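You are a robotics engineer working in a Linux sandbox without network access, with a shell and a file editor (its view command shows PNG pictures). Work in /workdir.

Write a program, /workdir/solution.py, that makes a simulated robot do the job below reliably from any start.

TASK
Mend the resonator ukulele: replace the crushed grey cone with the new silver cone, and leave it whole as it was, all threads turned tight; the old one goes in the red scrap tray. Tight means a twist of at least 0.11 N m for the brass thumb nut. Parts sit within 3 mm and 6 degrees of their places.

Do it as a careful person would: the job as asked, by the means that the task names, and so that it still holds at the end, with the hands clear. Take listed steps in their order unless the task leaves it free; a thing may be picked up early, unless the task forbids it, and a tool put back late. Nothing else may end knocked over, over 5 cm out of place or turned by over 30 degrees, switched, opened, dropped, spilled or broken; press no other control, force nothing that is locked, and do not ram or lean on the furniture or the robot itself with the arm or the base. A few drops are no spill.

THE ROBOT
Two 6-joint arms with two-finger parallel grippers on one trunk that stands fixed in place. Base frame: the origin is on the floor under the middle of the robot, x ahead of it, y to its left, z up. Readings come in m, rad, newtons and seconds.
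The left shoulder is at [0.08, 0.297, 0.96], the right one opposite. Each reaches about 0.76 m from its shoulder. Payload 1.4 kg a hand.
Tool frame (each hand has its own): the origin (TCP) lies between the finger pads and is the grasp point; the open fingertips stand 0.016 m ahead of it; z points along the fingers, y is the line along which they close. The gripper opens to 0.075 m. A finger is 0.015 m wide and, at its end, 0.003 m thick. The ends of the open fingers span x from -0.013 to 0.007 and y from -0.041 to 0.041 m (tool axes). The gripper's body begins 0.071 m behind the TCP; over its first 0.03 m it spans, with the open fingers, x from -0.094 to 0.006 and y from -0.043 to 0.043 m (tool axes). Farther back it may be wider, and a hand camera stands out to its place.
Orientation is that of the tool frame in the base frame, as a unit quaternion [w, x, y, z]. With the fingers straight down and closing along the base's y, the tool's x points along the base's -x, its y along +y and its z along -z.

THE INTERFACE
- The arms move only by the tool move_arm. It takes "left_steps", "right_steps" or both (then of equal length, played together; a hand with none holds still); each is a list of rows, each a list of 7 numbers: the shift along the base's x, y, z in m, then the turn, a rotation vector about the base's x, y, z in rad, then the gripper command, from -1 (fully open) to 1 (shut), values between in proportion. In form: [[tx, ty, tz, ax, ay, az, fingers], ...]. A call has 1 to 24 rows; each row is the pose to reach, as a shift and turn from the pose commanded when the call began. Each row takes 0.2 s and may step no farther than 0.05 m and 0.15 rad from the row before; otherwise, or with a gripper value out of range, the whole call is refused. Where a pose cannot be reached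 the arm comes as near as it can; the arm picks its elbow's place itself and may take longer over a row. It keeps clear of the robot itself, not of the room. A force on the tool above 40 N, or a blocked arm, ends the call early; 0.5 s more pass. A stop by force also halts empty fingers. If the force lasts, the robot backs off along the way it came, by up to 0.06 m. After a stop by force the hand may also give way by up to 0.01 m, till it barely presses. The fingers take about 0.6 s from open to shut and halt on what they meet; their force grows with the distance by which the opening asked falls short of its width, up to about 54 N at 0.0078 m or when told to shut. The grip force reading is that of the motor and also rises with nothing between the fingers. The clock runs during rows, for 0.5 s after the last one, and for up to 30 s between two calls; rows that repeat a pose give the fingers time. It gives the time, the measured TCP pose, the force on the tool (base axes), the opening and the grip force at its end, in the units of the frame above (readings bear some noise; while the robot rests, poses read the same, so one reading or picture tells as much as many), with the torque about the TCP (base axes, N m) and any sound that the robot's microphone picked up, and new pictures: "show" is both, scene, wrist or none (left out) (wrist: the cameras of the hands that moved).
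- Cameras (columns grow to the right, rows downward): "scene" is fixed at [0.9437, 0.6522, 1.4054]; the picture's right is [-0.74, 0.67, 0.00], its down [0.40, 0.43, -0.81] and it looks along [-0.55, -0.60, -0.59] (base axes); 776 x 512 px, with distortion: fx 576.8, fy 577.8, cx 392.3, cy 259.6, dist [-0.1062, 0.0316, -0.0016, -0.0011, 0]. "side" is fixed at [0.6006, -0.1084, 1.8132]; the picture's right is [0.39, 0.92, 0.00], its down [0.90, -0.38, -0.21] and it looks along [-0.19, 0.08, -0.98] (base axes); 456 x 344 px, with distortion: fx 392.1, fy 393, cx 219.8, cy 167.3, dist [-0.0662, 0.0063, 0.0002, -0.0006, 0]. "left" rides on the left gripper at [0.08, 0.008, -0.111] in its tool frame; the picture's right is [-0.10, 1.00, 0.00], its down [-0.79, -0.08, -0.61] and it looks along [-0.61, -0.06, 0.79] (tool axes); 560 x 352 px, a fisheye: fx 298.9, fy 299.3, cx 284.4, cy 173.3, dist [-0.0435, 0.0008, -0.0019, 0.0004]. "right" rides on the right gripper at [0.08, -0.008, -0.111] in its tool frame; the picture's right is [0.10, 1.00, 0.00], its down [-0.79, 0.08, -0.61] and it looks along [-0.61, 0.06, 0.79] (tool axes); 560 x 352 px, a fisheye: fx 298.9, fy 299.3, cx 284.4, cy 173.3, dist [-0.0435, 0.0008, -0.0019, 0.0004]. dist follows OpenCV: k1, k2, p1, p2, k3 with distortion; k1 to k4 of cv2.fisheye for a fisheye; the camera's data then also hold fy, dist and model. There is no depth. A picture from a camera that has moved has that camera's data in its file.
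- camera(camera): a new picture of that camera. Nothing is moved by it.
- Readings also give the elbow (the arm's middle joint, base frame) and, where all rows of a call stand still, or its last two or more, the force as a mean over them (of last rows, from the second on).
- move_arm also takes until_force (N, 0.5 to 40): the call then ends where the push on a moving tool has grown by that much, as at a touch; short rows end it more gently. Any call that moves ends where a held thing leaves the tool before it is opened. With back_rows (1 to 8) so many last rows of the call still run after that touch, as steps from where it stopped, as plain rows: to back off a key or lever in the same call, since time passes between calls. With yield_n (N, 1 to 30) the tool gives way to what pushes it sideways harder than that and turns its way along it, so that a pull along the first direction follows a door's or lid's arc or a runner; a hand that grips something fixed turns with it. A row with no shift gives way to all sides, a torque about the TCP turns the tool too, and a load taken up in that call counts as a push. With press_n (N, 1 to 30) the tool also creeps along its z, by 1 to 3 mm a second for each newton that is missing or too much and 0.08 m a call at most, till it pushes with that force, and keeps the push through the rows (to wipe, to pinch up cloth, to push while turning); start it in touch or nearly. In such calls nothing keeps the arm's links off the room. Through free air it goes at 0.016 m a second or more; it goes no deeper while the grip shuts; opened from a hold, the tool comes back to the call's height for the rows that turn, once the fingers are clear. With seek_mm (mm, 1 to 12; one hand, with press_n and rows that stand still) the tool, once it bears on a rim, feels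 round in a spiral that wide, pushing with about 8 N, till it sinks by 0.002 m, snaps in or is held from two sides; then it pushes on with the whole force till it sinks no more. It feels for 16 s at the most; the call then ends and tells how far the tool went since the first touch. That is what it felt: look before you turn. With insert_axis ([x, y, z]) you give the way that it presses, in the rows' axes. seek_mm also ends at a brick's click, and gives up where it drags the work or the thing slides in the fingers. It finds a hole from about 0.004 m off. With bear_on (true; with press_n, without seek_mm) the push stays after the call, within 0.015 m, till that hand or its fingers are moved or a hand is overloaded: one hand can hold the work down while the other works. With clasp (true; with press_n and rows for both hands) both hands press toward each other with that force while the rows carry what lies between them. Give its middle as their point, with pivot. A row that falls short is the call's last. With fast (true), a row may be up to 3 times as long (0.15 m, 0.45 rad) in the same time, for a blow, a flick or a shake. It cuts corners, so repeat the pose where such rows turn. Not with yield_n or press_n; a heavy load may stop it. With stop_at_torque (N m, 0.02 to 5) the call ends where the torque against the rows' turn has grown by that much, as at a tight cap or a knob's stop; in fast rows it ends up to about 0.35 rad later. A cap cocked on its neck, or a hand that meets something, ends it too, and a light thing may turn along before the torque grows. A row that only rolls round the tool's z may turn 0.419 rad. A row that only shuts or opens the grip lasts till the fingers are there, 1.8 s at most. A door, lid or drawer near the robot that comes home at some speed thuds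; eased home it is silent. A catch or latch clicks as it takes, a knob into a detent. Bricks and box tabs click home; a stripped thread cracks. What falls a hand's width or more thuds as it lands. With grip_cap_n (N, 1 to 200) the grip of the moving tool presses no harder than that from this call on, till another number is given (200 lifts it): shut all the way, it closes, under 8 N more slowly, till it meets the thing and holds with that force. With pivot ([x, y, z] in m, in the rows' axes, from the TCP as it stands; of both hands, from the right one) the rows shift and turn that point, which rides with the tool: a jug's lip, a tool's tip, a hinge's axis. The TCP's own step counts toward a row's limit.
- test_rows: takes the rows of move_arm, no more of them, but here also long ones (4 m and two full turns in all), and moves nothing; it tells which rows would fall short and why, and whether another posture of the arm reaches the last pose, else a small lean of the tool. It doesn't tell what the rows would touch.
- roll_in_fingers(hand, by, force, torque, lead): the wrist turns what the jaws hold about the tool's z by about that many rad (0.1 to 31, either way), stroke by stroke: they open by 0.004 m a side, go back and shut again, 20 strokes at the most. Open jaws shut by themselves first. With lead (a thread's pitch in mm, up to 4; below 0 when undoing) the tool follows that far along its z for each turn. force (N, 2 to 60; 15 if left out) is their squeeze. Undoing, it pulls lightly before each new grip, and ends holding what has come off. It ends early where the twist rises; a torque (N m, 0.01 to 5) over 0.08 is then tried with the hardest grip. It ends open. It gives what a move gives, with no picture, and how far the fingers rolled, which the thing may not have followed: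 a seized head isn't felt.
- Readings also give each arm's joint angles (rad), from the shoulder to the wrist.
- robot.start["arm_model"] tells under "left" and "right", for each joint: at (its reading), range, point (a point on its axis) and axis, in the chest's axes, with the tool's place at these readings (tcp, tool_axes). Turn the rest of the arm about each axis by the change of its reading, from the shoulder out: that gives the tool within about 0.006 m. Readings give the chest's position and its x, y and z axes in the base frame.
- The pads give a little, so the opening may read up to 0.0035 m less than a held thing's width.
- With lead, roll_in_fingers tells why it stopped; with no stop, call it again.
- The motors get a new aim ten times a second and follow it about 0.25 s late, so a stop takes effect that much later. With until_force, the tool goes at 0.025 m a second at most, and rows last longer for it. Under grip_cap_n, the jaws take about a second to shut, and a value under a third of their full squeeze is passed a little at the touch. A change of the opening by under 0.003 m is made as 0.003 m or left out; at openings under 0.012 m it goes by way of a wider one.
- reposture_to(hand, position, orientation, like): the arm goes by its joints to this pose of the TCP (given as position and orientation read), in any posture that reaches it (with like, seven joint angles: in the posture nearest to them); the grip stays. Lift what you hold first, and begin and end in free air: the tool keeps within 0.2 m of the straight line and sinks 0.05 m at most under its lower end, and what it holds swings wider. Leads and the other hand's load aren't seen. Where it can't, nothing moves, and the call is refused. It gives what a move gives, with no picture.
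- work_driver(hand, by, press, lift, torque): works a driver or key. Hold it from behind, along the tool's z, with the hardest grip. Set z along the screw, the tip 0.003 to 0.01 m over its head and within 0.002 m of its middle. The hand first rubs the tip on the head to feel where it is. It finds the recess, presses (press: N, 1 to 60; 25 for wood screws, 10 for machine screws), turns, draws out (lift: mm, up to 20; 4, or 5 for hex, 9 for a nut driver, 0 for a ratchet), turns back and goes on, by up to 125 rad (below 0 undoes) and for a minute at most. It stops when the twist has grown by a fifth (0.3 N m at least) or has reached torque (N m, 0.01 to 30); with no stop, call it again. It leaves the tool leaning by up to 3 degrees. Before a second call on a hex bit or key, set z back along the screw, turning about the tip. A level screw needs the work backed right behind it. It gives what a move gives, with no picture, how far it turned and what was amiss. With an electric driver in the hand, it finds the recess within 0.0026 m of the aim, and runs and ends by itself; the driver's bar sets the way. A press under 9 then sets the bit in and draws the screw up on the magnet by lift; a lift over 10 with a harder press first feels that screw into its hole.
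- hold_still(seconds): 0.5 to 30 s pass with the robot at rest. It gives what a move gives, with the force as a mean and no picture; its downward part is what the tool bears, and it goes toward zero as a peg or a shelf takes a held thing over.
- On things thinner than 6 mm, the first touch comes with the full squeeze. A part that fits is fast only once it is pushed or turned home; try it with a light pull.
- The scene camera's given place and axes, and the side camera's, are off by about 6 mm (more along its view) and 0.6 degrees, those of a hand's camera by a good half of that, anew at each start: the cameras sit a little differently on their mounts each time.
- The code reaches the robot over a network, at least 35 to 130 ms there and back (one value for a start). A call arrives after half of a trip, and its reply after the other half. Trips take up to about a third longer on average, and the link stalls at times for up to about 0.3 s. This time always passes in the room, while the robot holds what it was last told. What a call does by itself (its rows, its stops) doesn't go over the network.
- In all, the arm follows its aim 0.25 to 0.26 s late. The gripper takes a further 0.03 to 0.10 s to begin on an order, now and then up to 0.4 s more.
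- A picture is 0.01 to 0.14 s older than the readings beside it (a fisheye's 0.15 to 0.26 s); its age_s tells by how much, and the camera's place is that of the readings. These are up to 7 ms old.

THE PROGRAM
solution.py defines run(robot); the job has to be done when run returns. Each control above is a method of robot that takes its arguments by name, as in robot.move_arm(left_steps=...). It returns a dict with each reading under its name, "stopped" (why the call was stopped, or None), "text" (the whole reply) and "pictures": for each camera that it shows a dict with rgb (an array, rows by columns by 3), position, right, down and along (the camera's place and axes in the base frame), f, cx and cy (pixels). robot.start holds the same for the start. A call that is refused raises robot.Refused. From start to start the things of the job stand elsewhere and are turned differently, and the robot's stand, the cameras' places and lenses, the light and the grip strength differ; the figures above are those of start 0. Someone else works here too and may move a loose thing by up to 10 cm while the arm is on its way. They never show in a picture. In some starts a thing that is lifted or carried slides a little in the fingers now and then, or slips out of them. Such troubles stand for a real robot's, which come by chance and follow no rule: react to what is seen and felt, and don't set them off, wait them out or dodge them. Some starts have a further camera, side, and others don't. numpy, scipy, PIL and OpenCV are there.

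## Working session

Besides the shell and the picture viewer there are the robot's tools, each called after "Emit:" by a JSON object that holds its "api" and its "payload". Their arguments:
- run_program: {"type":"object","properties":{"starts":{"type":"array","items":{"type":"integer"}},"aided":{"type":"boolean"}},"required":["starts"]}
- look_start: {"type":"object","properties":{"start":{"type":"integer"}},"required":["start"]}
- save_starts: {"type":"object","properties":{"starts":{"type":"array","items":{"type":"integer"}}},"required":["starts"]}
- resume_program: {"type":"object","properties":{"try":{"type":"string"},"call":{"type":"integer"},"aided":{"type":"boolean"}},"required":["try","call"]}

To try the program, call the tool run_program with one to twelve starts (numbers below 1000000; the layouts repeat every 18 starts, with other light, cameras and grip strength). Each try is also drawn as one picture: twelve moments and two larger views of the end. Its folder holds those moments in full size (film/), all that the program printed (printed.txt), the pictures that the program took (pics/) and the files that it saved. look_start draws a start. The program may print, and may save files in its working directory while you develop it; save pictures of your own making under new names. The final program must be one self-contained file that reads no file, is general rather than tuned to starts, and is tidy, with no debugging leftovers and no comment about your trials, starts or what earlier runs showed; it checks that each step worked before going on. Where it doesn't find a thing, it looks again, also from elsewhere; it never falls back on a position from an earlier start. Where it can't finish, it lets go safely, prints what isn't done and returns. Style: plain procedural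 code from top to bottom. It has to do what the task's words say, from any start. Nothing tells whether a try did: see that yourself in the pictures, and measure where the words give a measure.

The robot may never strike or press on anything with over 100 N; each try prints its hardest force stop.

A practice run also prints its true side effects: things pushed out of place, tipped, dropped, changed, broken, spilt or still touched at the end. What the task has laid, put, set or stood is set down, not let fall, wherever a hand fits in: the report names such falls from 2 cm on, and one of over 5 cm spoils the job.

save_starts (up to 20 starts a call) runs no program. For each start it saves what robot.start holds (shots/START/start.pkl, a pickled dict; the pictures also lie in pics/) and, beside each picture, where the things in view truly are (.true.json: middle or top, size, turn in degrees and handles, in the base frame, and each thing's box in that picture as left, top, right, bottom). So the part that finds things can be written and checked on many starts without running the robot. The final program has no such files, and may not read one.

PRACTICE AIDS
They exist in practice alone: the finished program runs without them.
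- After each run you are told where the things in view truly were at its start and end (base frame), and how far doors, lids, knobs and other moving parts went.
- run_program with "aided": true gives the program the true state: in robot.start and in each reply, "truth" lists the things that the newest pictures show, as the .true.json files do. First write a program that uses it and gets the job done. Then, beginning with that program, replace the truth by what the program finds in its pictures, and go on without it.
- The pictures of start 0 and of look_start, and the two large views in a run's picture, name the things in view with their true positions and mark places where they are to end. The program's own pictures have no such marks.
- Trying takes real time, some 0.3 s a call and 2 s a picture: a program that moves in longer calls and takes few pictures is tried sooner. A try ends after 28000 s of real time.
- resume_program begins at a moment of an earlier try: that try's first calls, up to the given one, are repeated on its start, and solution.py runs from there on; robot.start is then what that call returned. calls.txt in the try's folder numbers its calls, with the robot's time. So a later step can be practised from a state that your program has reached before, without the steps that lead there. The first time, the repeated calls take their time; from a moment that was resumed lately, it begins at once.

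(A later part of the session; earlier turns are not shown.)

```bash
cd /workdir && cat src/a_geom.py src/b_parts.py src/d_arm.py src/e_move.py
```

```text
from contextlib import suppress
from types import SimpleNamespace

import cv2
import numpy as np
from numpy.linalg import inv, norm
from scipy.ndimage import map_coordinates
from scipy.optimize import least_squares
from scipy.spatial.transform import Rotation

MM = 0.001
DEG = np.pi / 180
UP = np.array([0.0, 0.0, 1.0])


class Trouble(Exception):
    """A step could not be done."""


# ---------------------------------------------------------------- poses and cameras

def rigid(turn=np.eye(3), place=(0, 0, 0)):
    pose = np.eye(4)
    pose[:3, :3], pose[:3, 3] = turn, place
    return pose


def rot(vector):
    return cv2.Rodrigues(np.array(vector, float))[0]


def rotvec(turn):
    return Rotation.from_matrix(turn).as_rotvec()


def twist(x):
    return rigid(rot(x[3:6]), x[:3])


def untwist(pose):
    return np.r_[pose[:3, 3], rotvec(pose[:3, :3])]


def level(x, y, z, yaw=0.0):
    return rigid(rot(UP * yaw), (x, y, z))


def raised(pose, height):
    return level(0, 0, height) @ pose


def apply(pose, points):
    return np.asarray(points, float) @ pose[:3, :3].T + pose[:3, 3]


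def yaw_of(pose):
    return np.arctan2(pose[1, 0] - pose[0, 1], pose[0, 0] + pose[1, 1])


def levelled(pose):
    return level(*pose[:3, 3], yaw_of(pose))


def wrap(angle):
    return (angle + np.pi) % (2 * np.pi) - np.pi


def squared_up(axes):
    u, _, v = np.linalg.svd(axes)
    return u @ v


def camera_pose(picture):
    return rigid(squared_up(np.c_[picture['right'], picture['down'], picture['along']]), picture['position'])


def project(view, points):
    """Pixels of points given in the world."""
    lens, k = view.lens, view.lens['dist']
    x, y, z = np.moveaxis((points - view.pose[:3, 3]) @ view.pose[:3, :3], -1, 0)
    if lens['model'] == 'fisheye':
        r = np.hypot(x, y) + 1e-12
        t = np.minimum(np.arctan2(r, z), 1.6)
        s = t * np.polyval([k[3], k[2], k[1], k[0], 1], t * t) / r
        u, v = x * s, y * s
    else:
        x, y = x / np.maximum(z, MM), y / np.maximum(z, MM)
        r2 = np.minimum(x * x + y * y, 1.5)
        s = np.polyval([k[4], k[1], k[0], 1], r2)
        u = x * s + 2 * k[2] * x * y + k[3] * (r2 + 2 * x * x)
        v = y * s + 2 * k[3] * x * y + k[2] * (r2 + 2 * y * y)
    return np.stack([lens['f'] * u + lens['cx'], lens['fy'] * v + lens['cy']], -1)


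# ---------------------------------------------------------------- the parts' shapes
# An outline is rows of: point, direction along it, colour layer, the sign of that layer's rise outward,
# and from where the edge shows (1: from outside only, -1: from inside only, 0: from everywhere).

LIGHT, GREEN, YELLOW, TEAL, BRASS = range(5)
TABLE = 0.740
DECK = TABLE + 58 * MM


def ring(x, y, z, radius, count, layer, sign, arc=(0, 360)):
    a = np.interp(np.arange(count) + 0.5, [0, count], arc) * DEG
    cos, sin, one = np.cos(a), np.sin(a), np.ones(count)
    return np.c_[(x + radius * cos) * MM, (y + radius * sin) * MM, z * MM * one, -sin, cos, 0 * one,
                 layer * one, sign * one, 0 * one]


def stroke(start, end, count, layer, sign):
    start, step = np.array(start, float), np.subtract(end, start)
    points = start + step * ((np.arange(count) + 0.5) / count)[:, None]
    return np.c_[points * MM, np.tile([*(step / norm(step)), layer, sign, 0], (count, 1))]


def prism(top, depth):
    """The silhouette of an upright wall that reaches depth millimetres down from the outline top."""
    return np.vstack([top + [0, 0, 0, 0, 0, 0, 0, 0, -1], top + [0, 0, -depth * MM, 0, 0, 0, 0, 0, 1]])


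def box(x, y, z, spacing, layer, sign):
    corners = np.array([(x, -y, z), (x, y, z), (-x, y, z), (-x, -y, z), (x, -y, z)])
    return np.vstack([stroke(a, b, max(2, int(norm(b - a) / spacing)), layer, sign)
                      for a, b in zip(corners, corners[1:])])


def plate_dots():
    dots = []
    for radius, height, phase, size in ((64, 4.3, 0, 3.6), (52, 7.0, 7.5, 2.8), (41, 9.5, 0, 2.1)):
        for angle in (np.arange(24) * 15 + phase) * DEG:
            x, y = radius * np.cos(angle), radius * np.sin(angle)
            if abs(x) > 12 or radius > 60:
                dots.append(ring(x, y, 0, size, 6, LIGHT, 1))
                dots[-1][:, 2] = height * MM - 0.225 * (norm(dots[-1][:, :2], axis=1) - radius * MM)
    return np.vstack(dots)


def finger_outline(gap):
    """The fingers' edges as the hand's camera sees them, in the tool's frame."""
    edges = []
    for side in (1, -1):
        for start, end, count in (((-9.6, 0, 12), (-33.0, 1.0, -15), 14), ((6, 6.4, -4), (6, 3.3, 13), 8),
                                  ((6, 17.7, -35), (6, 7.7, -11), 12), ((2, 0, 16), (-4, 0, 16), 3),
                                  ((6, 1.7, 16), (6, 0.7, 16), 1)):
            ends = [(x, side * (gap / MM / 2 + y), z) for x, y, z in (start, end)]
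            edges.append(stroke(*ends, count, LIGHT, side))
    return np.vstack(edges)


def finger_blocks(gap):
    """Convex blocks that hold the fingers and the front of the gripper, in the tool's frame."""
    tip = [(6, 0, 16), (6, 3, 16), (-6, 0, 16), (-6, 3, 16), (6, 0, -8), (6, 7, -8), (-27, 0, -8), (-27, 7, -8)]
    root = tip[4:] + [(6, 0, -55), (6, 26, -55), (-68, 0, -55), (-68, 26, -55)]
    blocks = [(np.array(block) * MM + [0, gap / 2, 0]) * [1, side, 1] for block in (tip, root) for side in (1, -1)]
    return blocks + [np.array([(x, y, z) for x in (6, -94) for y in (-60, 0, 60) for z in (-56, -100)]) * MM]


def mound(radius, top_radius, height):
    """Two rings of points that enclose a round part."""
    return ring(0, 0, 0, radius, 24, 0, 0)[:, :3], ring(0, 0, height, top_radius, 24, 0, 0)[:, :3]


# The body's frame is on its deck, in the middle of the well, x toward the neck; the seated plate shares it.
STUDS = [(85 * np.cos(a * DEG), 85 * np.sin(a * DEG)) for a in (180, 50, -50)]
SOUND_HOLES = np.vstack([ring(130, y, 0.2, 11, 24, LIGHT, 1) for y in (38, -38)])
RIM = np.vstack([ring(0, 0, -1, 99.3, 48, TEAL, -1, (55, 305)), ring(102, 0, -1, 71.1, 12, TEAL, -1, (15, 95)),
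                 ring(102, 0, -1, 71.1, 12, TEAL, -1, (-95, -15))])
SIDES = prism(RIM, 56)
OPEN_BODY = np.vstack([SOUND_HOLES, SIDES[:len(RIM)], ring(0, 0, 0, 76.6, 96, TEAL, 1)])
BODY_HULL = (np.vstack([RIM[:, :3] - UP * 57 * MM, [173 * MM, 0, -58 * MM]]), RIM[:, :3] + UP * 11 * MM)

# A loose part's frame is in the middle of its underside; the plate's strap and the bridge's saddle run along y.
PLATE_RIMS = np.vstack([ring(0, 0, 1.7, 94.3, 72, GREEN, 1), ring(0, 0, 11.4, 27.7, 24, LIGHT, 1)])
PLATE = np.vstack([plate_dots(), PLATE_RIMS, stroke((10, -20, 28), (10, 20, 28), 12, LIGHT, -1),
                   stroke((-10, 20, 28), (-10, -20, 28), 12, LIGHT, -1),
                   *[ring(x, y, 1.7, 2.9, 10, LIGHT, 0) for x, y in STUDS]])
COVERED_BODY = np.vstack([PLATE, SOUND_HOLES])
NUT = np.vstack([prism(ring(0, 0, 8.8, 7.6, 32, BRASS, -1), 8.7), ring(0, 0, 9, 2.7, 12, LIGHT, 1)])
BRIDGE_DISC = prism(ring(0, 0, 7.7, 22, 48, LIGHT, 1), 7.4)
BRIDGE = np.vstack([BRIDGE_DISC, box(1.9, 19, 16, 2, LIGHT, -1)])
HUB = ring(0, 0, 31, 11.8, 32, LIGHT, 0)
CONE = np.vstack([ring(0, 0, 0.5, 75.4, 96, GREEN, 1), ring(0, 0, 0.5, 70, 48, LIGHT, 0), HUB])
CRUSHED_CONE = np.vstack([ring(0, 0, 0.5, 75.4, 96, GREEN, 0), HUB])
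TRAY = prism(box(97.5, 97.5, 28, 6, GREEN, 1), 27)
TRAY_HULL = tuple(box(99, 99, z, 6, 0, 0)[:, :3] for z in (0, 28))


# ---------------------------------------------------------------- the arms: read pose and true pose

JOINTS = [0, 1, 3, 4, 5, 6]


def make_arm(robot, side):
    start, model = robot.start, robot.start['arm_model'][side]
    chest = rigid(squared_up(np.array(start['chest axes']).T), start['chest position'])
    axes = np.array(model['axis'])[JOINTS] @ chest[:3, :3].T
    arm = SimpleNamespace(robot=robot, side=side, axes=axes / norm(axes, axis=1)[:, None],
                          pivots=apply(chest, np.array(model['point'])[JOINTS]),
                          zero=np.array(model['at'])[JOINTS], limits=np.array(model['range'])[JOINTS],
                          tool=chest @ rigid(squared_up(np.array(model['tool_axes']).T), model['tcp']),
                          errors=np.zeros(len(ERROR_SPREAD)), opening=0.075, load=None, held=None, gauged=False,
                          ready=False)
    take_reading(arm, start)
    arm.aim = arm.read
    arm.mount = arm.given_mount = inv(arm.read) @ camera_pose(start['pictures'][side])
    return arm


def take_reading(arm, reply):
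    w, x, y, z = reply[arm.side + '_orientation']
    arm.reply = reply
    arm.read = rigid(Rotation.from_quat([x, y, z, w]).as_matrix(), reply[arm.side + '_position'])
    arm.angles = np.array(reply[arm.side + '_joint angles'])[JOINTS]
    arm.gap = reply[arm.side + '_finger_gap']


def chain(arm, angles):
    """The tool's pose, and the joints' axes and pivots, at these joint angles."""
    pose, axes, pivots = np.eye(4), np.zeros((6, 3)), np.zeros((6, 3))
    for j in range(6):
        axes[j], pivots[j] = pose[:3, :3] @ arm.axes[j], apply(pose, arm.pivots[j])
        turn = rot(arm.axes[j] * (angles[j] - arm.zero[j]))
        pose = pose @ rigid(turn, arm.pivots[j] - turn @ arm.pivots[j])
    return pose @ arm.tool, axes, pivots


def joint_angles(arm, pose, seed=None):
    """Joint angles that give a read pose, elbow up; None beyond the arm's reach."""
    if seed is None:
        wrist = apply(pose, [-0.044, 0, -0.2]) - arm.pivots[0]
        bearing = np.arctan2(wrist[1], wrist[0])
        roll = wrap(np.arctan2(-pose[0, 1], pose[1, 1]) - bearing)
        seed = [bearing * arm.axes[0, 2], 0.7, 1.3, 1.0, np.pi / 2, roll * np.sign(arm.axes[5, 2])]
    angles = np.array(seed, float)
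    for _ in range(25):
        tool, axes, pivots = chain(arm, angles)
        miss = np.r_[pose[:3, 3] - tool[:3, 3], 0.2 * cv2.Rodrigues(pose[:3, :3] @ tool[:3, :3].T)[0].ravel()]
        if norm(miss) < 0.02 * MM:
            return angles
        slope = np.r_[np.cross(axes, tool[:3, 3] - pivots).T, 0.2 * axes.T]
        step = np.linalg.solve(slope.T @ slope + 1e-6 * np.eye(6), slope.T @ miss)
        angles += step * min(1, 0.4 / abs(step).max())
        angles[2] = max(angles[2], 0.3)
    return None


# Errors of an arm: six joint offsets, the sag of three joints under the arm's weight, and a height.
ERROR_SPREAD = np.array([0.01, 0.03, 0.03, 0.03, 0.03, 0.04, 0.03, 0.03, 0.05, 0.004])


def correction(arm, angles, errors):
    """What takes the read pose to the true one at these joint angles."""
    tool, axes, pivots = chain(arm, angles)
    lever = (axes * np.cross(apply(tool, [-0.044, 0, -0.15]) - pivots, -UP)).sum(1)
    offsets = errors[:6] + np.r_[0, errors[6:9], 0, 0] * lever
    return level(0, 0, errors[9]) @ chain(arm, angles + offsets)[0] @ inv(tool)


def true_pose(arm):
    return correction(arm, arm.angles, arm.errors) @ arm.read


def to_read(arm, pose, seed=None):
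    """The read pose and the joint angles at which the tool truly has this pose; None, None if there are none."""
    read = pose if seed is None else inv(correction(arm, seed, arm.errors)) @ pose
    for _ in range(2):
        seed = joint_angles(arm, read, seed)
        if seed is None:
            return None, None
        read = inv(correction(arm, seed, arm.errors)) @ pose
    return read, seed


def hand_pose(point, heading, tilt, pinch=(0, 0, 0)):
    """The tool's pose with its point pinch at point, the fingers leaning toward heading by tilt."""
    turn = rot(UP * heading) @ rot([0, -tilt, 0]) @ np.diag([-1.0, 1.0, -1.0])
    return rigid(turn, point - turn @ np.array(pinch, float))


def calibrate_mount(arm, picture):
    """Find the hand camera's place from the fingers in its picture."""
    view, outline = make_view(picture, arm.given_mount), finger_outline(arm.gap)
    sight = arm.given_mount[:3, 2]
    found = max((fit(view, outline, rigid(place=sight * depth * MM), freedom(10, 10, 0.3, 0.3),
                     (16, 10, 6, 4, 2, 2), np.eye(4)) for depth in (-8, 0, 8)), key=lambda found: found.share)
    return inv(found.pose) @ arm.given_mount, found.share


def hand_view(arm, hide_fingers=True):
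    """The newest picture of the hand's camera."""
    tool = true_pose(arm)
    view = make_view(arm.reply['pictures'][arm.side], tool @ arm.mount)
    for block in finger_blocks(arm.gap) if hide_fingers else ():
        hide(view, apply(tool, block))
    return view


def calibrate_arm(arm, sightings):
    """Fit the arm's errors to sightings of the level body: joint angles, read pose, its pose from the tool, doubt."""
    def misses(x):
        body, rows = level(x[0], x[1], DECK, x[2]), [x[3:]]
        for angles, read, seen, doubt in sightings:
            off = untwist(inv(body) @ correction(arm, angles, x[3:] * ERROR_SPREAD) @ read @ seen)
            rows.append(off / np.hypot(freedom(0.6, 0.4, 0.15, 0.15), 2 * doubt))
        return np.concatenate(rows)

    first = sightings[0][1] @ sightings[0][2]
    result = least_squares(misses, np.r_[first[:2, 3], yaw_of(first), arm.errors / ERROR_SPREAD],
                           loss='soft_l1', f_scale=2, x_scale='jac')
    arm.errors = result.x[3:] * ERROR_SPREAD
    return level(*result.x[:2], DECK, result.x[2]), np.sqrt(np.mean(result.fun ** 2))


# ---------------------------------------------------------------- moving

CRUISE = DECK + 72 * MM
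TIP = np.array([0, 0, 16 * MM])
BEAM_FRONT, BEAM_TOP = 0.172, 0.865


def bearing(arm, point):
    x, y = point[:2] - arm.pivots[0, :2]
    return np.arctan2(y, x)


def heading_of(tool):
    return np.arctan2(-tool[0, 1], tool[1, 1])


def pinch_pose(point, heading, tilt):
    """The tool's pose for gripping what stands over point, with the fingertips' lowest corner at its height."""
    x = 6 * MM * min(tilt / 0.9, 1)
    return hand_pose(point + UP * (6 * MM - x) * np.sin(tilt), heading, tilt, TIP + [x, 0, 0])


def at_cruise(tool):
    return raised(tool, max(0, CRUISE - apply(tool, TIP)[2]))


def in_reach(arm, tool, spare=1):
    """Whether the arm gets there, for a plan with something to spare, and its camera keeps off its shoulder."""
    from_base = [norm(pose[:2, 3] - arm.pivots[0, :2]) for pose in (tool, tool @ arm.mount)]
    if from_base[0] > 0.75 or from_base[1] < 0.1 + 0.01 * spare:
        return False
    angles, margin = to_read(arm, tool)[1], 0.01 + 0.06 * spare
    return angles is not None and angles[2] > 0.33 + 0.36 * spare and \
        (angles > arm.limits[:, 0] + margin).all() and (angles < arm.limits[:, 1] - margin).all()


def play(arm, reads, openings, **options):
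    """Run one call's rows, which go through these read poses at these finger openings."""
    rows = [[*(read[:3, 3] - arm.aim[:3, 3]).tolist(), *rotvec(read[:3, :3] @ arm.aim[:3, :3].T).tolist(),
             float(1 - opening / 0.0375)] for read, opening in zip(reads, openings)]
    take_reading(arm, arm.robot.move_arm(**{arm.side + '_steps': rows}, **options))
    arm.opening, arm.aim = openings[-1], reads[-1]
    stopped, off = arm.reply['stopped'], untwist(inv(arm.aim) @ arm.read)
    off = max(norm(off[:3]), 0.15 * norm(off[3:]))
    if stopped or off > (4 if 'out of reach' in arm.reply['text'] else 20) * MM:
        arm.aim = arm.read
    if stopped and 'stop_at_torque' not in options or not stopped and off > 20 * MM:
        raise Trouble(stopped or 'the arm did not get where it was sent')


def follow(arm, poses, openings=None, look=False, **options):
    """Go through true poses, a row for each or as many as the rows' limits ask; with look, take a picture there."""
    pace = 3 if options.get('fast') else 1
    reads, gaps, angles = [arm.aim], [], arm.angles
    for pose, opening in zip(poses, openings or [arm.opening] * len(poses)):
        solved = to_read(arm, pose, angles)[1]
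        angles = angles if solved is None else solved
        read, last = inv(correction(arm, angles, arm.errors)) @ pose, reads[-1]
        shift, spin = read[:3, 3] - last[:3, 3], rotvec(read[:3, :3] @ last[:3, :3].T)
        count = int(max(norm(shift) / 0.048, norm(spin) / 0.148) / pace) + 1
        reads += [rigid(rot(spin * k) @ last[:3, :3], last[:3, 3] + shift * k)
                  for k in np.linspace(0, 1, count + 1)[1:]]
        gaps += [opening] * count
    reads, gaps = reads[1:] + reads[-1:] * 2 * look, gaps + gaps[-1:] * 2 * look
    while len(reads) > 24:
        play(arm, reads[:20], gaps[:20], **options)
        reads, gaps = reads[20:], gaps[20:]
    play(arm, reads, gaps, **options, **({'show': 'wrist'} if look else {}))


def aimed_pose(arm):
    return correction(arm, arm.angles, arm.errors) @ arm.aim


def sweep_round(arm, start, end, step=0.04):
    """Poses from start to end that swing round the arm's base and turn the hand through its forward heading."""
    ends = []
    for tool in (start, end):
        angle, heading = bearing(arm, tool[:3, 3]), heading_of(tool)
        ends.append([norm(tool[:2, 3] - arm.pivots[0, :2]), angle, tool[2, 3], wrap(heading - angle),
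                     *rotvec(tool[:3, :3] @ hand_pose(UP, heading, 0)[:3, :3].T) @ rot(UP * heading)])
    change = np.subtract(ends[1], ends[0])
    length = norm([change[0], change[1] * max(ends[0][0], ends[1][0]), change[2]])
    count = int(max(length / step, norm([change[1] + change[3], *change[4:6]]) / 0.135, abs(change[3]) / 0.2)) + 1
    poses = []
    for radius, angle, z, swing, *lean in np.linspace(*ends, count + 1)[1:]:
        place = [*arm.pivots[0, :2] + radius * np.array([np.cos(angle), np.sin(angle)]), z]
        poses.append(rigid(rot(UP * (angle + swing)) @ rot(lean) @ np.diag([-1.0, 1.0, -1.0]), place))
    return poses


def move(arm, tool, step=0.03, **options):
    follow(arm, sweep_round(arm, aimed_pose(arm), tool, step), **options)


def travel(arm, tool, **options):
    """Go to a pose by way of a height at which the hand and its load clear everything on the table."""
    start = aimed_pose(arm)
    inward = -rot(UP * bearing(arm, start[:3, 3]))[:, 0]
    tops = [level(*inward * 0.01 * k) @ at_cruise(start) for k in range(6)]
    stops = [start, next((top for top in tops if in_reach(arm, top, 0)), tops[0]), at_cruise(tool), tool]
    poses = [pose for leg in zip(stops, stops[1:]) if not np.allclose(*leg, atol=2 * MM)
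             for pose in sweep_round(arm, *leg)]
    follow(arm, poses or [tool], **options)


def nudge(arm, tool, look=False):
    """Go to a nearby pose, making up for how far the joints' friction holds the hand off its aim."""
    follow(arm, [tool @ inv(true_pose(arm)) @ aimed_pose(arm)] * (2 - look), look=look)


def settle(arm, tool):
    move(arm, tool, 0.015)
    nudge(arm, tool)


def set_fingers(arm, opening, **options):
    play(arm, [arm.aim] * 3, [opening] * 3, **options)


def park(arm):
    side = 1 if arm.side == 'left' else -1
    arm.opening = 0.075
    travel(arm, hand_pose(np.array([0.26, 0.45 * side, 0.95]), 0.6 * side, 10 * DEG))
```

```bash
cd /workdir && cat src/g_room.py src/h_carry.py
```

```text
# ---------------------------------------------------------------- free room on the table, and choosing grips

CELL, HALF, MAP_MIDDLE = 4 * MM, 150, np.array([0.45, 0.1, TABLE])
MAP_X, MAP_Y = np.meshgrid(*(MAP_MIDDLE[k] + np.arange(-HALF, HALF + 1) * CELL for k in (0, 1)))
TILTS = np.array([10, 15, 5, 0, 20, 25, 30, 35, 40, 44, 48, 52, 56, 60]) * DEG
SWINGS = np.array([0, -20, 20, -40, 40, -60, 60, -75, 75, -90, 90]) * DEG


def cells(points):
    return np.clip(((points[:, :2] - MAP_MIDDLE[:2]) / CELL).round().astype(np.int32) + HALF, 0, 2 * HALF)


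def footprint(points, margin=0.0):
    """The map's cells under a convex thing, and those within margin of it."""
    outside = np.ones(MAP_X.shape, np.uint8)
    cv2.fillConvexPoly(outside, cv2.convexHull(cells(points)), 0)
    return room_in(outside) <= margin


def room_in(free):
    return cv2.distanceTransform(np.uint8(free), cv2.DIST_L2, cv2.DIST_MASK_PRECISE) * CELL


def tint_of(view):
    r, g, b = np.moveaxis(np.log(cv2.GaussianBlur(view.rgb, (0, 0), 1.0) + 10), -1, 0)
    return np.stack([g - r, g - b], -1)


def mat_in(job, view):
    """The map's cells that a view shows, and those in which it shows the green mat."""
    green = np.float32(norm(tint_of(view) - job.tint, axis=-1) < 0.1)
    shown, green = top_down(view, [view.clear, green], MAP_MIDDLE, HALF, CELL)
    shown = (shown > 0.99) & (np.hypot(MAP_X - view.pose[0, 3], MAP_Y - view.pose[1, 3]) < 0.6)
    return shown, shown & (green > 0.6)


def map_table(job, views):
    """Note where the mat is bare, where it is bare but for tape, and where other things lie on it."""
    tints = np.vstack([tint_of(view)[view.clear > 0] for view in views])
    job.tint = np.median(tints[(abs(tints - (0.25, 0.2)) < (0.18, 0.22)).all(1) & (tints.sum(1) > 0.22)], 0)
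    shown, green = np.any([mat_in(job, hide_others(job, view, None, TABLE)) for view in views], 0)
    job.mat = cv2.medianBlur(np.uint8(green | job.mat & ~shown), 3) > 0
    job.flat = room_in(room_in(~job.mat) <= 14 * MM) > 14 * MM
    wide = room_in(job.flat) > 12 * MM
    table = footprint(np.c_[MAP_X[wide], MAP_Y[wide]])
    job.clutter = table & ~job.flat
    job.flat |= np.roll(job.flat, -12, axis=1) & ~table  # the plate may stand a little over the front edge
    for thing in loose_things(job):
        job.clutter &= ~footprint(apply(thing.pose, thing.hull[0]), 20 * MM)


def height_map(job, part):
    """How high the things other than a part stand over each cell of the map."""
    heights = np.where(MAP_X < BEAM_FRONT, BEAM_TOP, TABLE + 35 * MM * job.clutter)
    for other in (job.body, job.tray, *job.parts):
        if other is not part and other.pose is not None:
            foot, top = (apply(other.pose, points) for points in other.hull)
            for points, z in ((foot, (foot[:, 2].mean() + top[:, 2].max()) / 2), (top, top[:, 2].max())):
                heights = np.maximum(heights, z * footprint(points))
    if not job.plate.seated:
        heights[footprint(apply(job.body.pose, job.new_cone.hull[0]))] = DECK
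    return cv2.dilate(heights, np.ones((3, 3)))


def free_spots(job, arm, part):
    """Places on the table where a part can wait, the best first."""
    free = (job.flat if part is job.plate else job.mat) & (MAP_X > BEAM_FRONT + 15 * MM)
    taken = [(thing, thing.pose) for thing in loose_things(job) if thing is not part]
    if part is not job.plate and job.kept is not None:
        taken.append((job.plate, job.kept))
    for thing, pose in taken:
        free &= ~footprint(apply(pose, thing.hull[0]), 8 * MM)
    room = room_in(free) - part.radius
    far = np.hypot(MAP_X - arm.pivots[0, 0], MAP_Y - arm.pivots[0, 1])
    way = np.hypot(MAP_X - part.pose[0, 3], MAP_Y - part.pose[1, 3])
    cost = 0.2 * way + np.maximum(0, far - 0.46) + np.maximum(0, 0.3 - far) - 2 * np.minimum(room, 0.02)
    cost -= 0.6 * np.minimum(room_in(~footprint(apply(job.body.pose, job.body.hull[0]))), 0.075)
    least = 0 if part is job.plate else 8 * MM
    cost[(room <= least) | (far > 0.69)] = np.inf
    spots = []
    while len(spots) < 60 and np.isfinite(cost.min()):
        best = np.unravel_index(cost.argmin(), cost.shape)
        spots.append(level(MAP_X[best], MAP_Y[best], TABLE))
        cost[np.hypot(MAP_X - MAP_X[best], MAP_Y - MAP_Y[best]) < 15 * MM] = np.inf
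    return spots


def check_spot(job, arm, part, spot):
    """Make sure by the newest picture that nothing has been put on a place since the map was made."""
    view = hide_others(job, hand_view(arm), None, TABLE)
    shown, green = mat_in(job, view)
    area = footprint(apply(spot, part.hull[0]), 0 if part is job.plate else 8 * MM)
    shown &= area & (room_in(job.mat) > CELL)
    note('spot', part.name, shown.sum(), 'of', area.sum(), 'green', (shown & green).sum())
    if (shown & ~green).sum() > 0.2 * area.sum():
        job.mat[area] = job.flat[area] = False
        raise Trouble(f'the place for the {part.name} is taken')


def clears(arm, tool, gap, heights, spare=1):
    """Whether the hand above its fingertips, and its camera, stay over the heights."""
    gripper = np.array([(x, y, -56) for x in (6, -44, -94) for y in (-45, 0, 45)]) * MM
    camera = apply(arm.mount, np.array([(x, y, 0) for x in (-20, 0, 20) for y in (-20, 20)]) * MM)
    fingers = [np.linspace(np.linspace(block[:2], block[2:4], 4), np.linspace(block[4:6], block[6:], 4), 9)
               for block in finger_blocks(gap)[2:4]]
    points = apply(tool, np.vstack([np.reshape(fingers, (-1, 3)), gripper, camera]))
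    column, row = cells(points).T
    return (points[:, 2] > heights[row, column] + 5 * MM * spare).all()


def in_view(arm, tool, heights, spare):
    """Whether nothing stands between the hand's camera and its fingertips."""
    line = np.linspace(apply(tool, TIP), (tool @ arm.mount)[:3, 3], 12)[3:]
    column, row = cells(line).T
    return (line[:, 2] > heights[row, column] + (24 * spare - 12) * MM).all()


def usable(arm, tool, part, heights, spare=1):
    if part.radius < 0.03 and apply(tool, TIP)[2] < TABLE + 0.02 and not in_view(arm, tool, heights, spare):
        return False
    return clears(arm, tool, part.width + 12 * MM, heights, spare) and \
        in_reach(arm, tool, spare) and in_reach(arm, at_cruise(tool), spare)


def askew(part, pose):
    """A pose that is meant for a part lying level, leaning as the part truly does."""
    return part.pose @ inv(levelled(part.pose)) @ pose


def grip_pose(part, heading, tilt):
    return askew(part, pinch_pose(part.pose[:3, 3] + UP * part.grip, heading, tilt))


def squared_to(part, heading):
    """A part's pose once fingers with this heading have shut on it: its y axis lies along them."""
    yaw = heading + np.pi / 2
    if part.period and abs(wrap(yaw - yaw_of(part.pose))) > np.pi / 2:
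        yaw += np.pi
    return askew(part, level(*part.pose[:3, 3], yaw))


def placing(arm, part, held, goal, keyed, heights, spare=1):
    """The goal, turned as suits the arm unless it is keyed; None if the hand cannot put the part there."""
    ahead = bearing(arm, goal[:3, 3]) - heading_of(goal @ inv(held))
    for turn in np.arange(0, 6, part.period) if keyed else ahead + SWINGS:
        turned = goal @ level(0, 0, 0, turn)
        if usable(arm, turned @ inv(held), part, heights, spare):
            return turned
    return None


def choose_grip(job, arm, part, goals, keyed=False, tilts=TILTS):
    """The heading and tilt with which a part can be both taken and put at the first goal that allows any."""
    heights, ahead = height_map(job, part), bearing(arm, part.pose[:3, 3])
    swings = wrap(yaw_of(part.pose) - ahead + np.array([-np.pi, np.pi]) / 2) if part.period else SWINGS
    for spare in (1, 0.5, 0):
        grips = []
        for tilt in tilts:
            for heading in ahead + np.array(sorted(swings, key=abs)):
                if usable(arm, grip_pose(part, heading, tilt), part, heights, spare):
                    grips.append((heading, tilt, inv(grip_pose(part, heading, tilt)) @ squared_to(part, heading)))
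                    if not part.period:
                        break
        for goal in goals:
            for heading, tilt, held in grips:
                if placing(arm, part, held, goal, keyed, heights, spare) is not None:
                    note('grip', arm.side, part.name, 'swing', round(wrap(heading - ahead) / DEG), 'tilt', round(tilt / DEG), 'spare', spare, pose=goal)
                    return SimpleNamespace(heading=heading, tilt=tilt, goal=goal, spare=spare)
    raise Trouble(f'the {part.name} cannot be taken where it is to go')


# ---------------------------------------------------------------- taking and putting

def holds(arm):
    return arm.load is not None and arm.gap > arm.load.shut + 1.2 * MM


def upthrust(arm):
    return arm.reply[arm.side + '_ft_force'][2]


def measure_load(arm):
    """Renew how the load sits in the fingers, where it may have slid; whether the newest picture told that."""
    part, tool = arm.load, true_pose(arm)
    if not holds(arm):
        raise Trouble(f'the {part.name} slipped from the fingers')
    view = hand_view(arm, hide_fingers=part.outline is not NUT)
    rise, lean = (0.05 * MM, 0.5) if part.outline is NUT else (min(2 * MM, part.radius / 20), 2)
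    spread = np.array([0.5 * MM, 2 * MM, rise, lean * DEG, 0.5 * DEG, 0.7 * DEG])
    slides = [level(*TIP) @ twist(np.r_[x * MM, 0, z * MM, 0, pitch * DEG, 0]) @ level(*-TIP)
              for pitch in (0, -7, 7, -15, 15)[:1 if part.outline is NUT else 5] for z in (0, 4) for x in (0, -4, 4)]
    found = best_of(fit(view, part.outline, tool @ slide @ arm.held, spread)
                    for slide in (slides[:1] if arm.gauged else slides))
    note('held', part.name, round(found.share, 2), found.hits, pose=found.pose, was=tool @ arm.held)
    if found.share > 0.45:
        arm.held = inv(tool) @ found.pose
    part.pose = tool @ arm.held
    return found.share > 0.45


def hover(job, arm, part, heading, tilt):
    """Bring the open fingers a little over a part and see afresh where it is."""
    arm.opening = part.width + 12 * MM
    tool = level(*part.pose[:3, 2] * 25 * MM) @ grip_pose(part, heading, tilt)
    near = norm((aimed_pose(arm) - tool)[:2, 3]) < 12 * MM
    (move if near else travel)(arm, tool, look=True)
    if not sight(job, arm, job.body if part.seated else part):
        raise Trouble(f'the {part.name} is no longer where it was')


def draw_clear(job, arm):
    """Slide the load away from what lies against it, bearing down so that a rag caught on its rim stays on the mat.

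    Where the room for that is short, the stroke begins nearer to the rag. Gives the shift that the load has made.
    """
    part, tool, heights = arm.load, aimed_pose(arm), height_map(job, arm.load)
    offsets = np.stack([MAP_X, MAP_Y], -1)[job.clutter] - part.pose[:2, 3]
    near = offsets[norm(offsets, axis=1) < part.radius + 0.04]
    if len(near) < 10:
        return np.eye(4)
    away, rim = -np.r_[np.median(near, 0), 0] / norm(np.median(near, 0)), apply(part.pose, part.hull[0])
    taken = (heights > TABLE) & (MAP_X > BEAM_FRONT + 2 * CELL) & ~footprint(rim, CELL)
    for room in (0.04, 0.03, 0.02, 0.01):
        end = level(*away * room)
        if not (taken & footprint(apply(end, rim))).any() and clears(arm, end @ tool, part.width, heights, 0):
            break
    start, sink = level(*away * (room - 0.04)) @ tool, 1.5 * MM
    note('draw clear', len(near), away.round(2), room)
    if room < 0.04:
        follow(arm, [raised(pose, 6 * MM) for pose in (tool, tool, start, start)])
    for gone in np.array([0, 0, 0, 0, 8, 16, 24, 32, 40, 44]) * MM:
        move(arm, level(*away * gone - UP * sink) @ start, 4 * MM)
        sink = min(7 * MM, sink + np.clip((4 - upthrust(arm)) * 0.3, -1.5, 1.2) * MM)
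    return end


def pick(job, arm, part, heading, tilt):
    """Take a part, lift it clear of what it stood on, and check that it came and came alone."""
    yaw = yaw_of(part.pose)
    hover(job, arm, part, heading, tilt)
    if part.period:
        heading += wrap(yaw_of(part.pose) - yaw)
    tool = grip_pose(part, heading, tilt)
    settle(arm, tool)
    for _ in range(3):
        if upthrust(arm) > 3:
            follow(arm, [raised(aimed_pose(arm), 1.5 * MM)] * 3)
            note('eased', arm.reply[arm.side + '_ft_force'], pose=true_pose(arm), was=tool)
    set_fingers(arm, part.shut)
    arm.load, arm.held, arm.came_from = part, inv(true_pose(arm)) @ squared_to(part, heading), tool
    arm.held[1, 3], arm.gauged = 0, False
    note('shut', part.name, arm.gap, arm.reply[arm.side + '_finger_force'], pose=true_pose(arm), was=tool)
    if not holds(arm):
        arm.load = None
        raise Trouble(f'the fingers missed the {part.name}')
    was_seated, was_astray = part.seated, part.astray
    part.seated = part.astray = False
    if part is job.new_cone and part.pose[2, 3] < TABLE + 15 * MM:
        tool = arm.came_from = draw_clear(job, arm) @ tool
    move(arm, raised(tool, 2 * part.depth + 5 * MM if was_seated else 15 * MM), 6 * MM, look=True)
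    truth(part.name)
    if was_seated and holds(arm):
        sight(job, arm, job.body)
        note('lifted', pose=part.pose, was=job.body.pose @ part.seat)
        if (inv(job.body.pose @ part.seat) @ part.pose)[2, 3] < part.depth + 2 * MM:
            move(arm, tool, 6 * MM)
            arm.load, part.seated = None, True
            raise Trouble(f'the {part.name} is not free')
    measure_load(arm)
    under_beam = BEAM_FRONT + part.radius + 8 * MM - part.pose[0, 3]
    if under_beam > 0:
        move(arm, level(under_beam, 0, 0) @ aimed_pose(arm), 0.01)
    if was_astray:
        move(arm, at_cruise(aimed_pose(arm)), 0.01)
        move(arm, pinch_pose(apply(aimed_pose(arm), TIP), heading, tilt))


def first_placing(job, arm, goals, keyed=False):
    """The first of the goals at which the hand can put its load, turned as suits it."""
    heights = height_map(job, arm.load)
    for spare in (1, 0.5, 0):
        for goal in goals:
            turned = placing(arm, arm.load, arm.held, goal, keyed, heights, spare)
            if turned is not None:
                return turned
    raise Trouble(f'there is no place in reach for the {arm.load.name}')


def has_moved(job, arm, base):
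    """Look past the load, from one side and the other, for a thing that it hides; whether that has been moved."""
    was, tool, shoulder = base.pose, at_cruise(aimed_pose(arm)), level(*arm.pivots[0])
    for turn in np.array([12, -12, 22, -22]) * DEG * (1 if arm.side == 'left' else -1):
        travel(arm, shoulder @ level(0, 0, 0, turn) @ inv(shoulder) @ tool, look=True)
        if sight(job, arm, base, 0.13):
            return norm((base.pose - was)[:2, 3]) > 8 * MM or abs(wrap(yaw_of(base.pose) - yaw_of(was))) > 3 * DEG
    raise Trouble(f'the {base.name} is no longer where it was')


def bring_over(job, arm, base, seat, keyed=False):
    """Carry the load to just over its seat in the body or the tray; gives the seat, turned as suits the hand."""
    part = arm.load
    for _ in range(3):
        turned = inv(base.pose) @ first_placing(job, arm, [base.pose @ seat], keyed)
        travel(arm, at_cruise(base.pose @ turned @ inv(arm.held)), look=True)
        measured = measure_load(arm)
        if sight(job, arm, base) or not has_moved(job, arm, base):
            break
    else:
        raise Trouble(f'the {base.name} does not stay where it is')
    move(arm, at_cruise(base.pose @ turned @ inv(arm.held)))
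    move(arm, raised(base.pose @ turned, part.depth + max(part.depth + 4 * MM, 12 * MM)) @ inv(arm.held), look=True)
    measured |= measure_load(arm)
    if not sight(job, arm, base) and base is job.body:
        raise Trouble('the body is no longer where it was')
    if not measured and base is job.body and part.outline is not NUT:
        raise Trouble(f'the {part.name} sits badly in the fingers')
    return turned


def over_seat(job, arm, seat, height, aside):
    """The tool's pose with the load level over its seat; for a nut or out of reach, with the load as it hangs."""
    goal, now = job.body.pose @ seat @ level(aside, 0, height), true_pose(arm)
    tool = goal @ inv(arm.held)
    return tool if not aside and in_reach(arm, tool, 0) else level(*(goal - now @ arm.held)[:3, 3]) @ now


def off_seat(job, arm, seat):
    """How the load lies off its seat in the newest picture, as a pose in the seat's frame."""
    if arm.load.outline is not CONE:  # the well's edge would be taken for the cone's
        measure_load(arm)
    sight(job, arm, job.body)
    off = inv(job.body.pose @ seat) @ true_pose(arm) @ arm.held
    note('OFF', arm.reply[arm.side + '_ft_force'], pose=off)
    return off


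def gauge_nut(job, arm, seat):
    """Rest the nut beside the middle of its stud's top, which tells how far from the camera it is; whether it did."""
    for _ in range(6):
        if upthrust(arm) < 2.3:
            move(arm, raised(aimed_pose(arm), -1.5 * MM), look=True)
    off, line = off_seat(job, arm, seat), (arm.mount - arm.held)[:3, 3]
    miss = arm.load.depth - off[2, 3]
    if abs(miss) > 4.5 * MM or abs(off[0, 3]) < 1.5 * MM:
        return False
    arm.held, arm.gauged = level(*line * miss / (true_pose(arm)[2, :3] @ line)) @ arm.held, True
    return True


def stir(arm, goal, off, track):
    """Bearing lightly on a rim, feel round the goal in shrinking circles, wide enough for the joints' play."""
    force, depth = upthrust(arm), arm.load.depth
    sink = depth / 3 + max(0, off[2, 3] - depth) if force < 1.5 else max(2.5 - force, -10) * 0.4 * MM
    centre = goal @ level(*-0.7 * off[:2, 3], 0, -yaw_of(off) * bool(arm.load.period)) @ inv(goal) @ aimed_pose(arm)
    sizes = np.interp(range(21), [0, 2, 6, 19, 20], [0.4, 1, 1, 0.15, 0]) * (1, 1, 0.6)[track % 3] * MM
    angles, along = 1.05 * np.arange(21) + 2.4 * track, rot(UP * heading_of(centre))
    steps = np.c_[4 * sizes * np.sin(angles), 6 * sizes * np.cos(angles), -np.minimum(sink, np.arange(1, 22) * MM / 2)]
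    follow(arm, [level(*along @ step) @ centre for step in steps], look=True)


def drops_in(job, arm, seat):
    """Stir the load till it drops onto its stud or pin or into its well, and press it down; whether it is home."""
    part, off = arm.load, off_seat(job, arm, seat)
    caught, near = part.depth - 3 * MM if part.period else part.depth / 2, min(part.depth, 6 * MM)
    for track in range(6):
        if off[2, 3] > caught and norm(off[:2, 3]) < 7 * MM:
            stir(arm, job.body.pose @ seat, off, track)
            off = off_seat(job, arm, seat)
    if off[2, 3] > caught or norm(off[:2, 3]) > near:
        return False
    move(arm, raised(true_pose(arm), -off[2, 3] - 3 * MM), 6 * MM, look=True)
    off = off_seat(job, arm, seat)
    truth(part.name)
    return holds(arm) and -part.depth < off[2, 3] < near / 2 and norm(off[:2, 3]) < near


def press_home(job, arm, seat):
    """Lower the load by sight into its seat; where it does not go in, lift it and begin again."""
    part, aside = arm.load, 3 * MM * (arm.load.outline is NUT)
    for _ in range(5):
        for rise in (7, 4, 2.5, -5 if part.period else -3.5):
            off_seat(job, arm, seat)
            nudge(arm, over_seat(job, arm, seat, part.depth + rise * MM, aside), look=True)
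        if (not aside or gauge_nut(job, arm, seat)) and drops_in(job, arm, seat):
            return
        move(arm, raised(true_pose(arm), part.depth + 12 * MM - off_seat(job, arm, seat)[2, 3]), 3 * MM, look=True)
        measure_load(arm)
    raise Trouble(f'the {part.name} does not go into its seat')


def release(arm):
    """Open the fingers, rise a little, and take a picture."""
    part = arm.load
    part.pose = true_pose(arm) @ arm.held
    set_fingers(arm, part.width + 12 * MM)
    arm.load = None
    move(arm, raised(aimed_pose(arm), 35 * MM), 0.015, look=True)
    truth(part.name)


def lower_onto(arm, goal):
    tool = goal @ inv(arm.held)
    follow(arm, [raised(tool, rise * MM) for rise in (20, 8, 2, -2, -4)])
    release(arm)


def set_aside(job, arm):
    """Put the load on a free place on the table."""
    part = arm.load
    spot = first_placing(job, arm, free_spots(job, arm, part))
    travel(arm, raised(spot, 45 * MM) @ inv(arm.held), look=True)
    measure_load(arm)
    check_spot(job, arm, part, spot)
    lower_onto(arm, spot)
    if not sight(job, arm, part):
        raise gone_astray(part, 'does not lie where it was put')


def fetch(job, arm, part, goals, keyed=False, tilts=TILTS):
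    """Find a part and take it with a grip that suits one of the goals."""
    thing = job.body if part.seated else part
    try:
        grip = choose_grip(job, arm, part, goals(), keyed, tilts)
        locate(job, arm, thing, wrap(grip.heading - bearing(arm, part.pose[:3, 3])), min(grip.tilt, 25 * DEG))
    except Trouble:
        locate(job, arm, thing)
    job.clutter &= ~footprint(apply(thing.pose, thing.hull[0]), 20 * MM)
    grip = choose_grip(job, arm, part, goals(), keyed, tilts)
    pick(job, arm, part, grip.heading, grip.tilt)


def let_go(job, arm):
    """Leave a hand empty and clear of the work, with whatever it held set down."""
    for _ in range(3):
        if holds(arm):
            with suppress(Trouble):
                set_aside(job, arm)
    if holds(arm):
        with suppress(Trouble):
            travel(arm, arm.came_from)
        release(arm)
    elif arm.load:
        arm.load.pose, arm.load.astray = true_pose(arm) @ arm.held, True
    arm.load = None
    set_fingers(arm, min(0.075, arm.gap + 10 * MM), grip_cap_n=200)
    park(arm)
```

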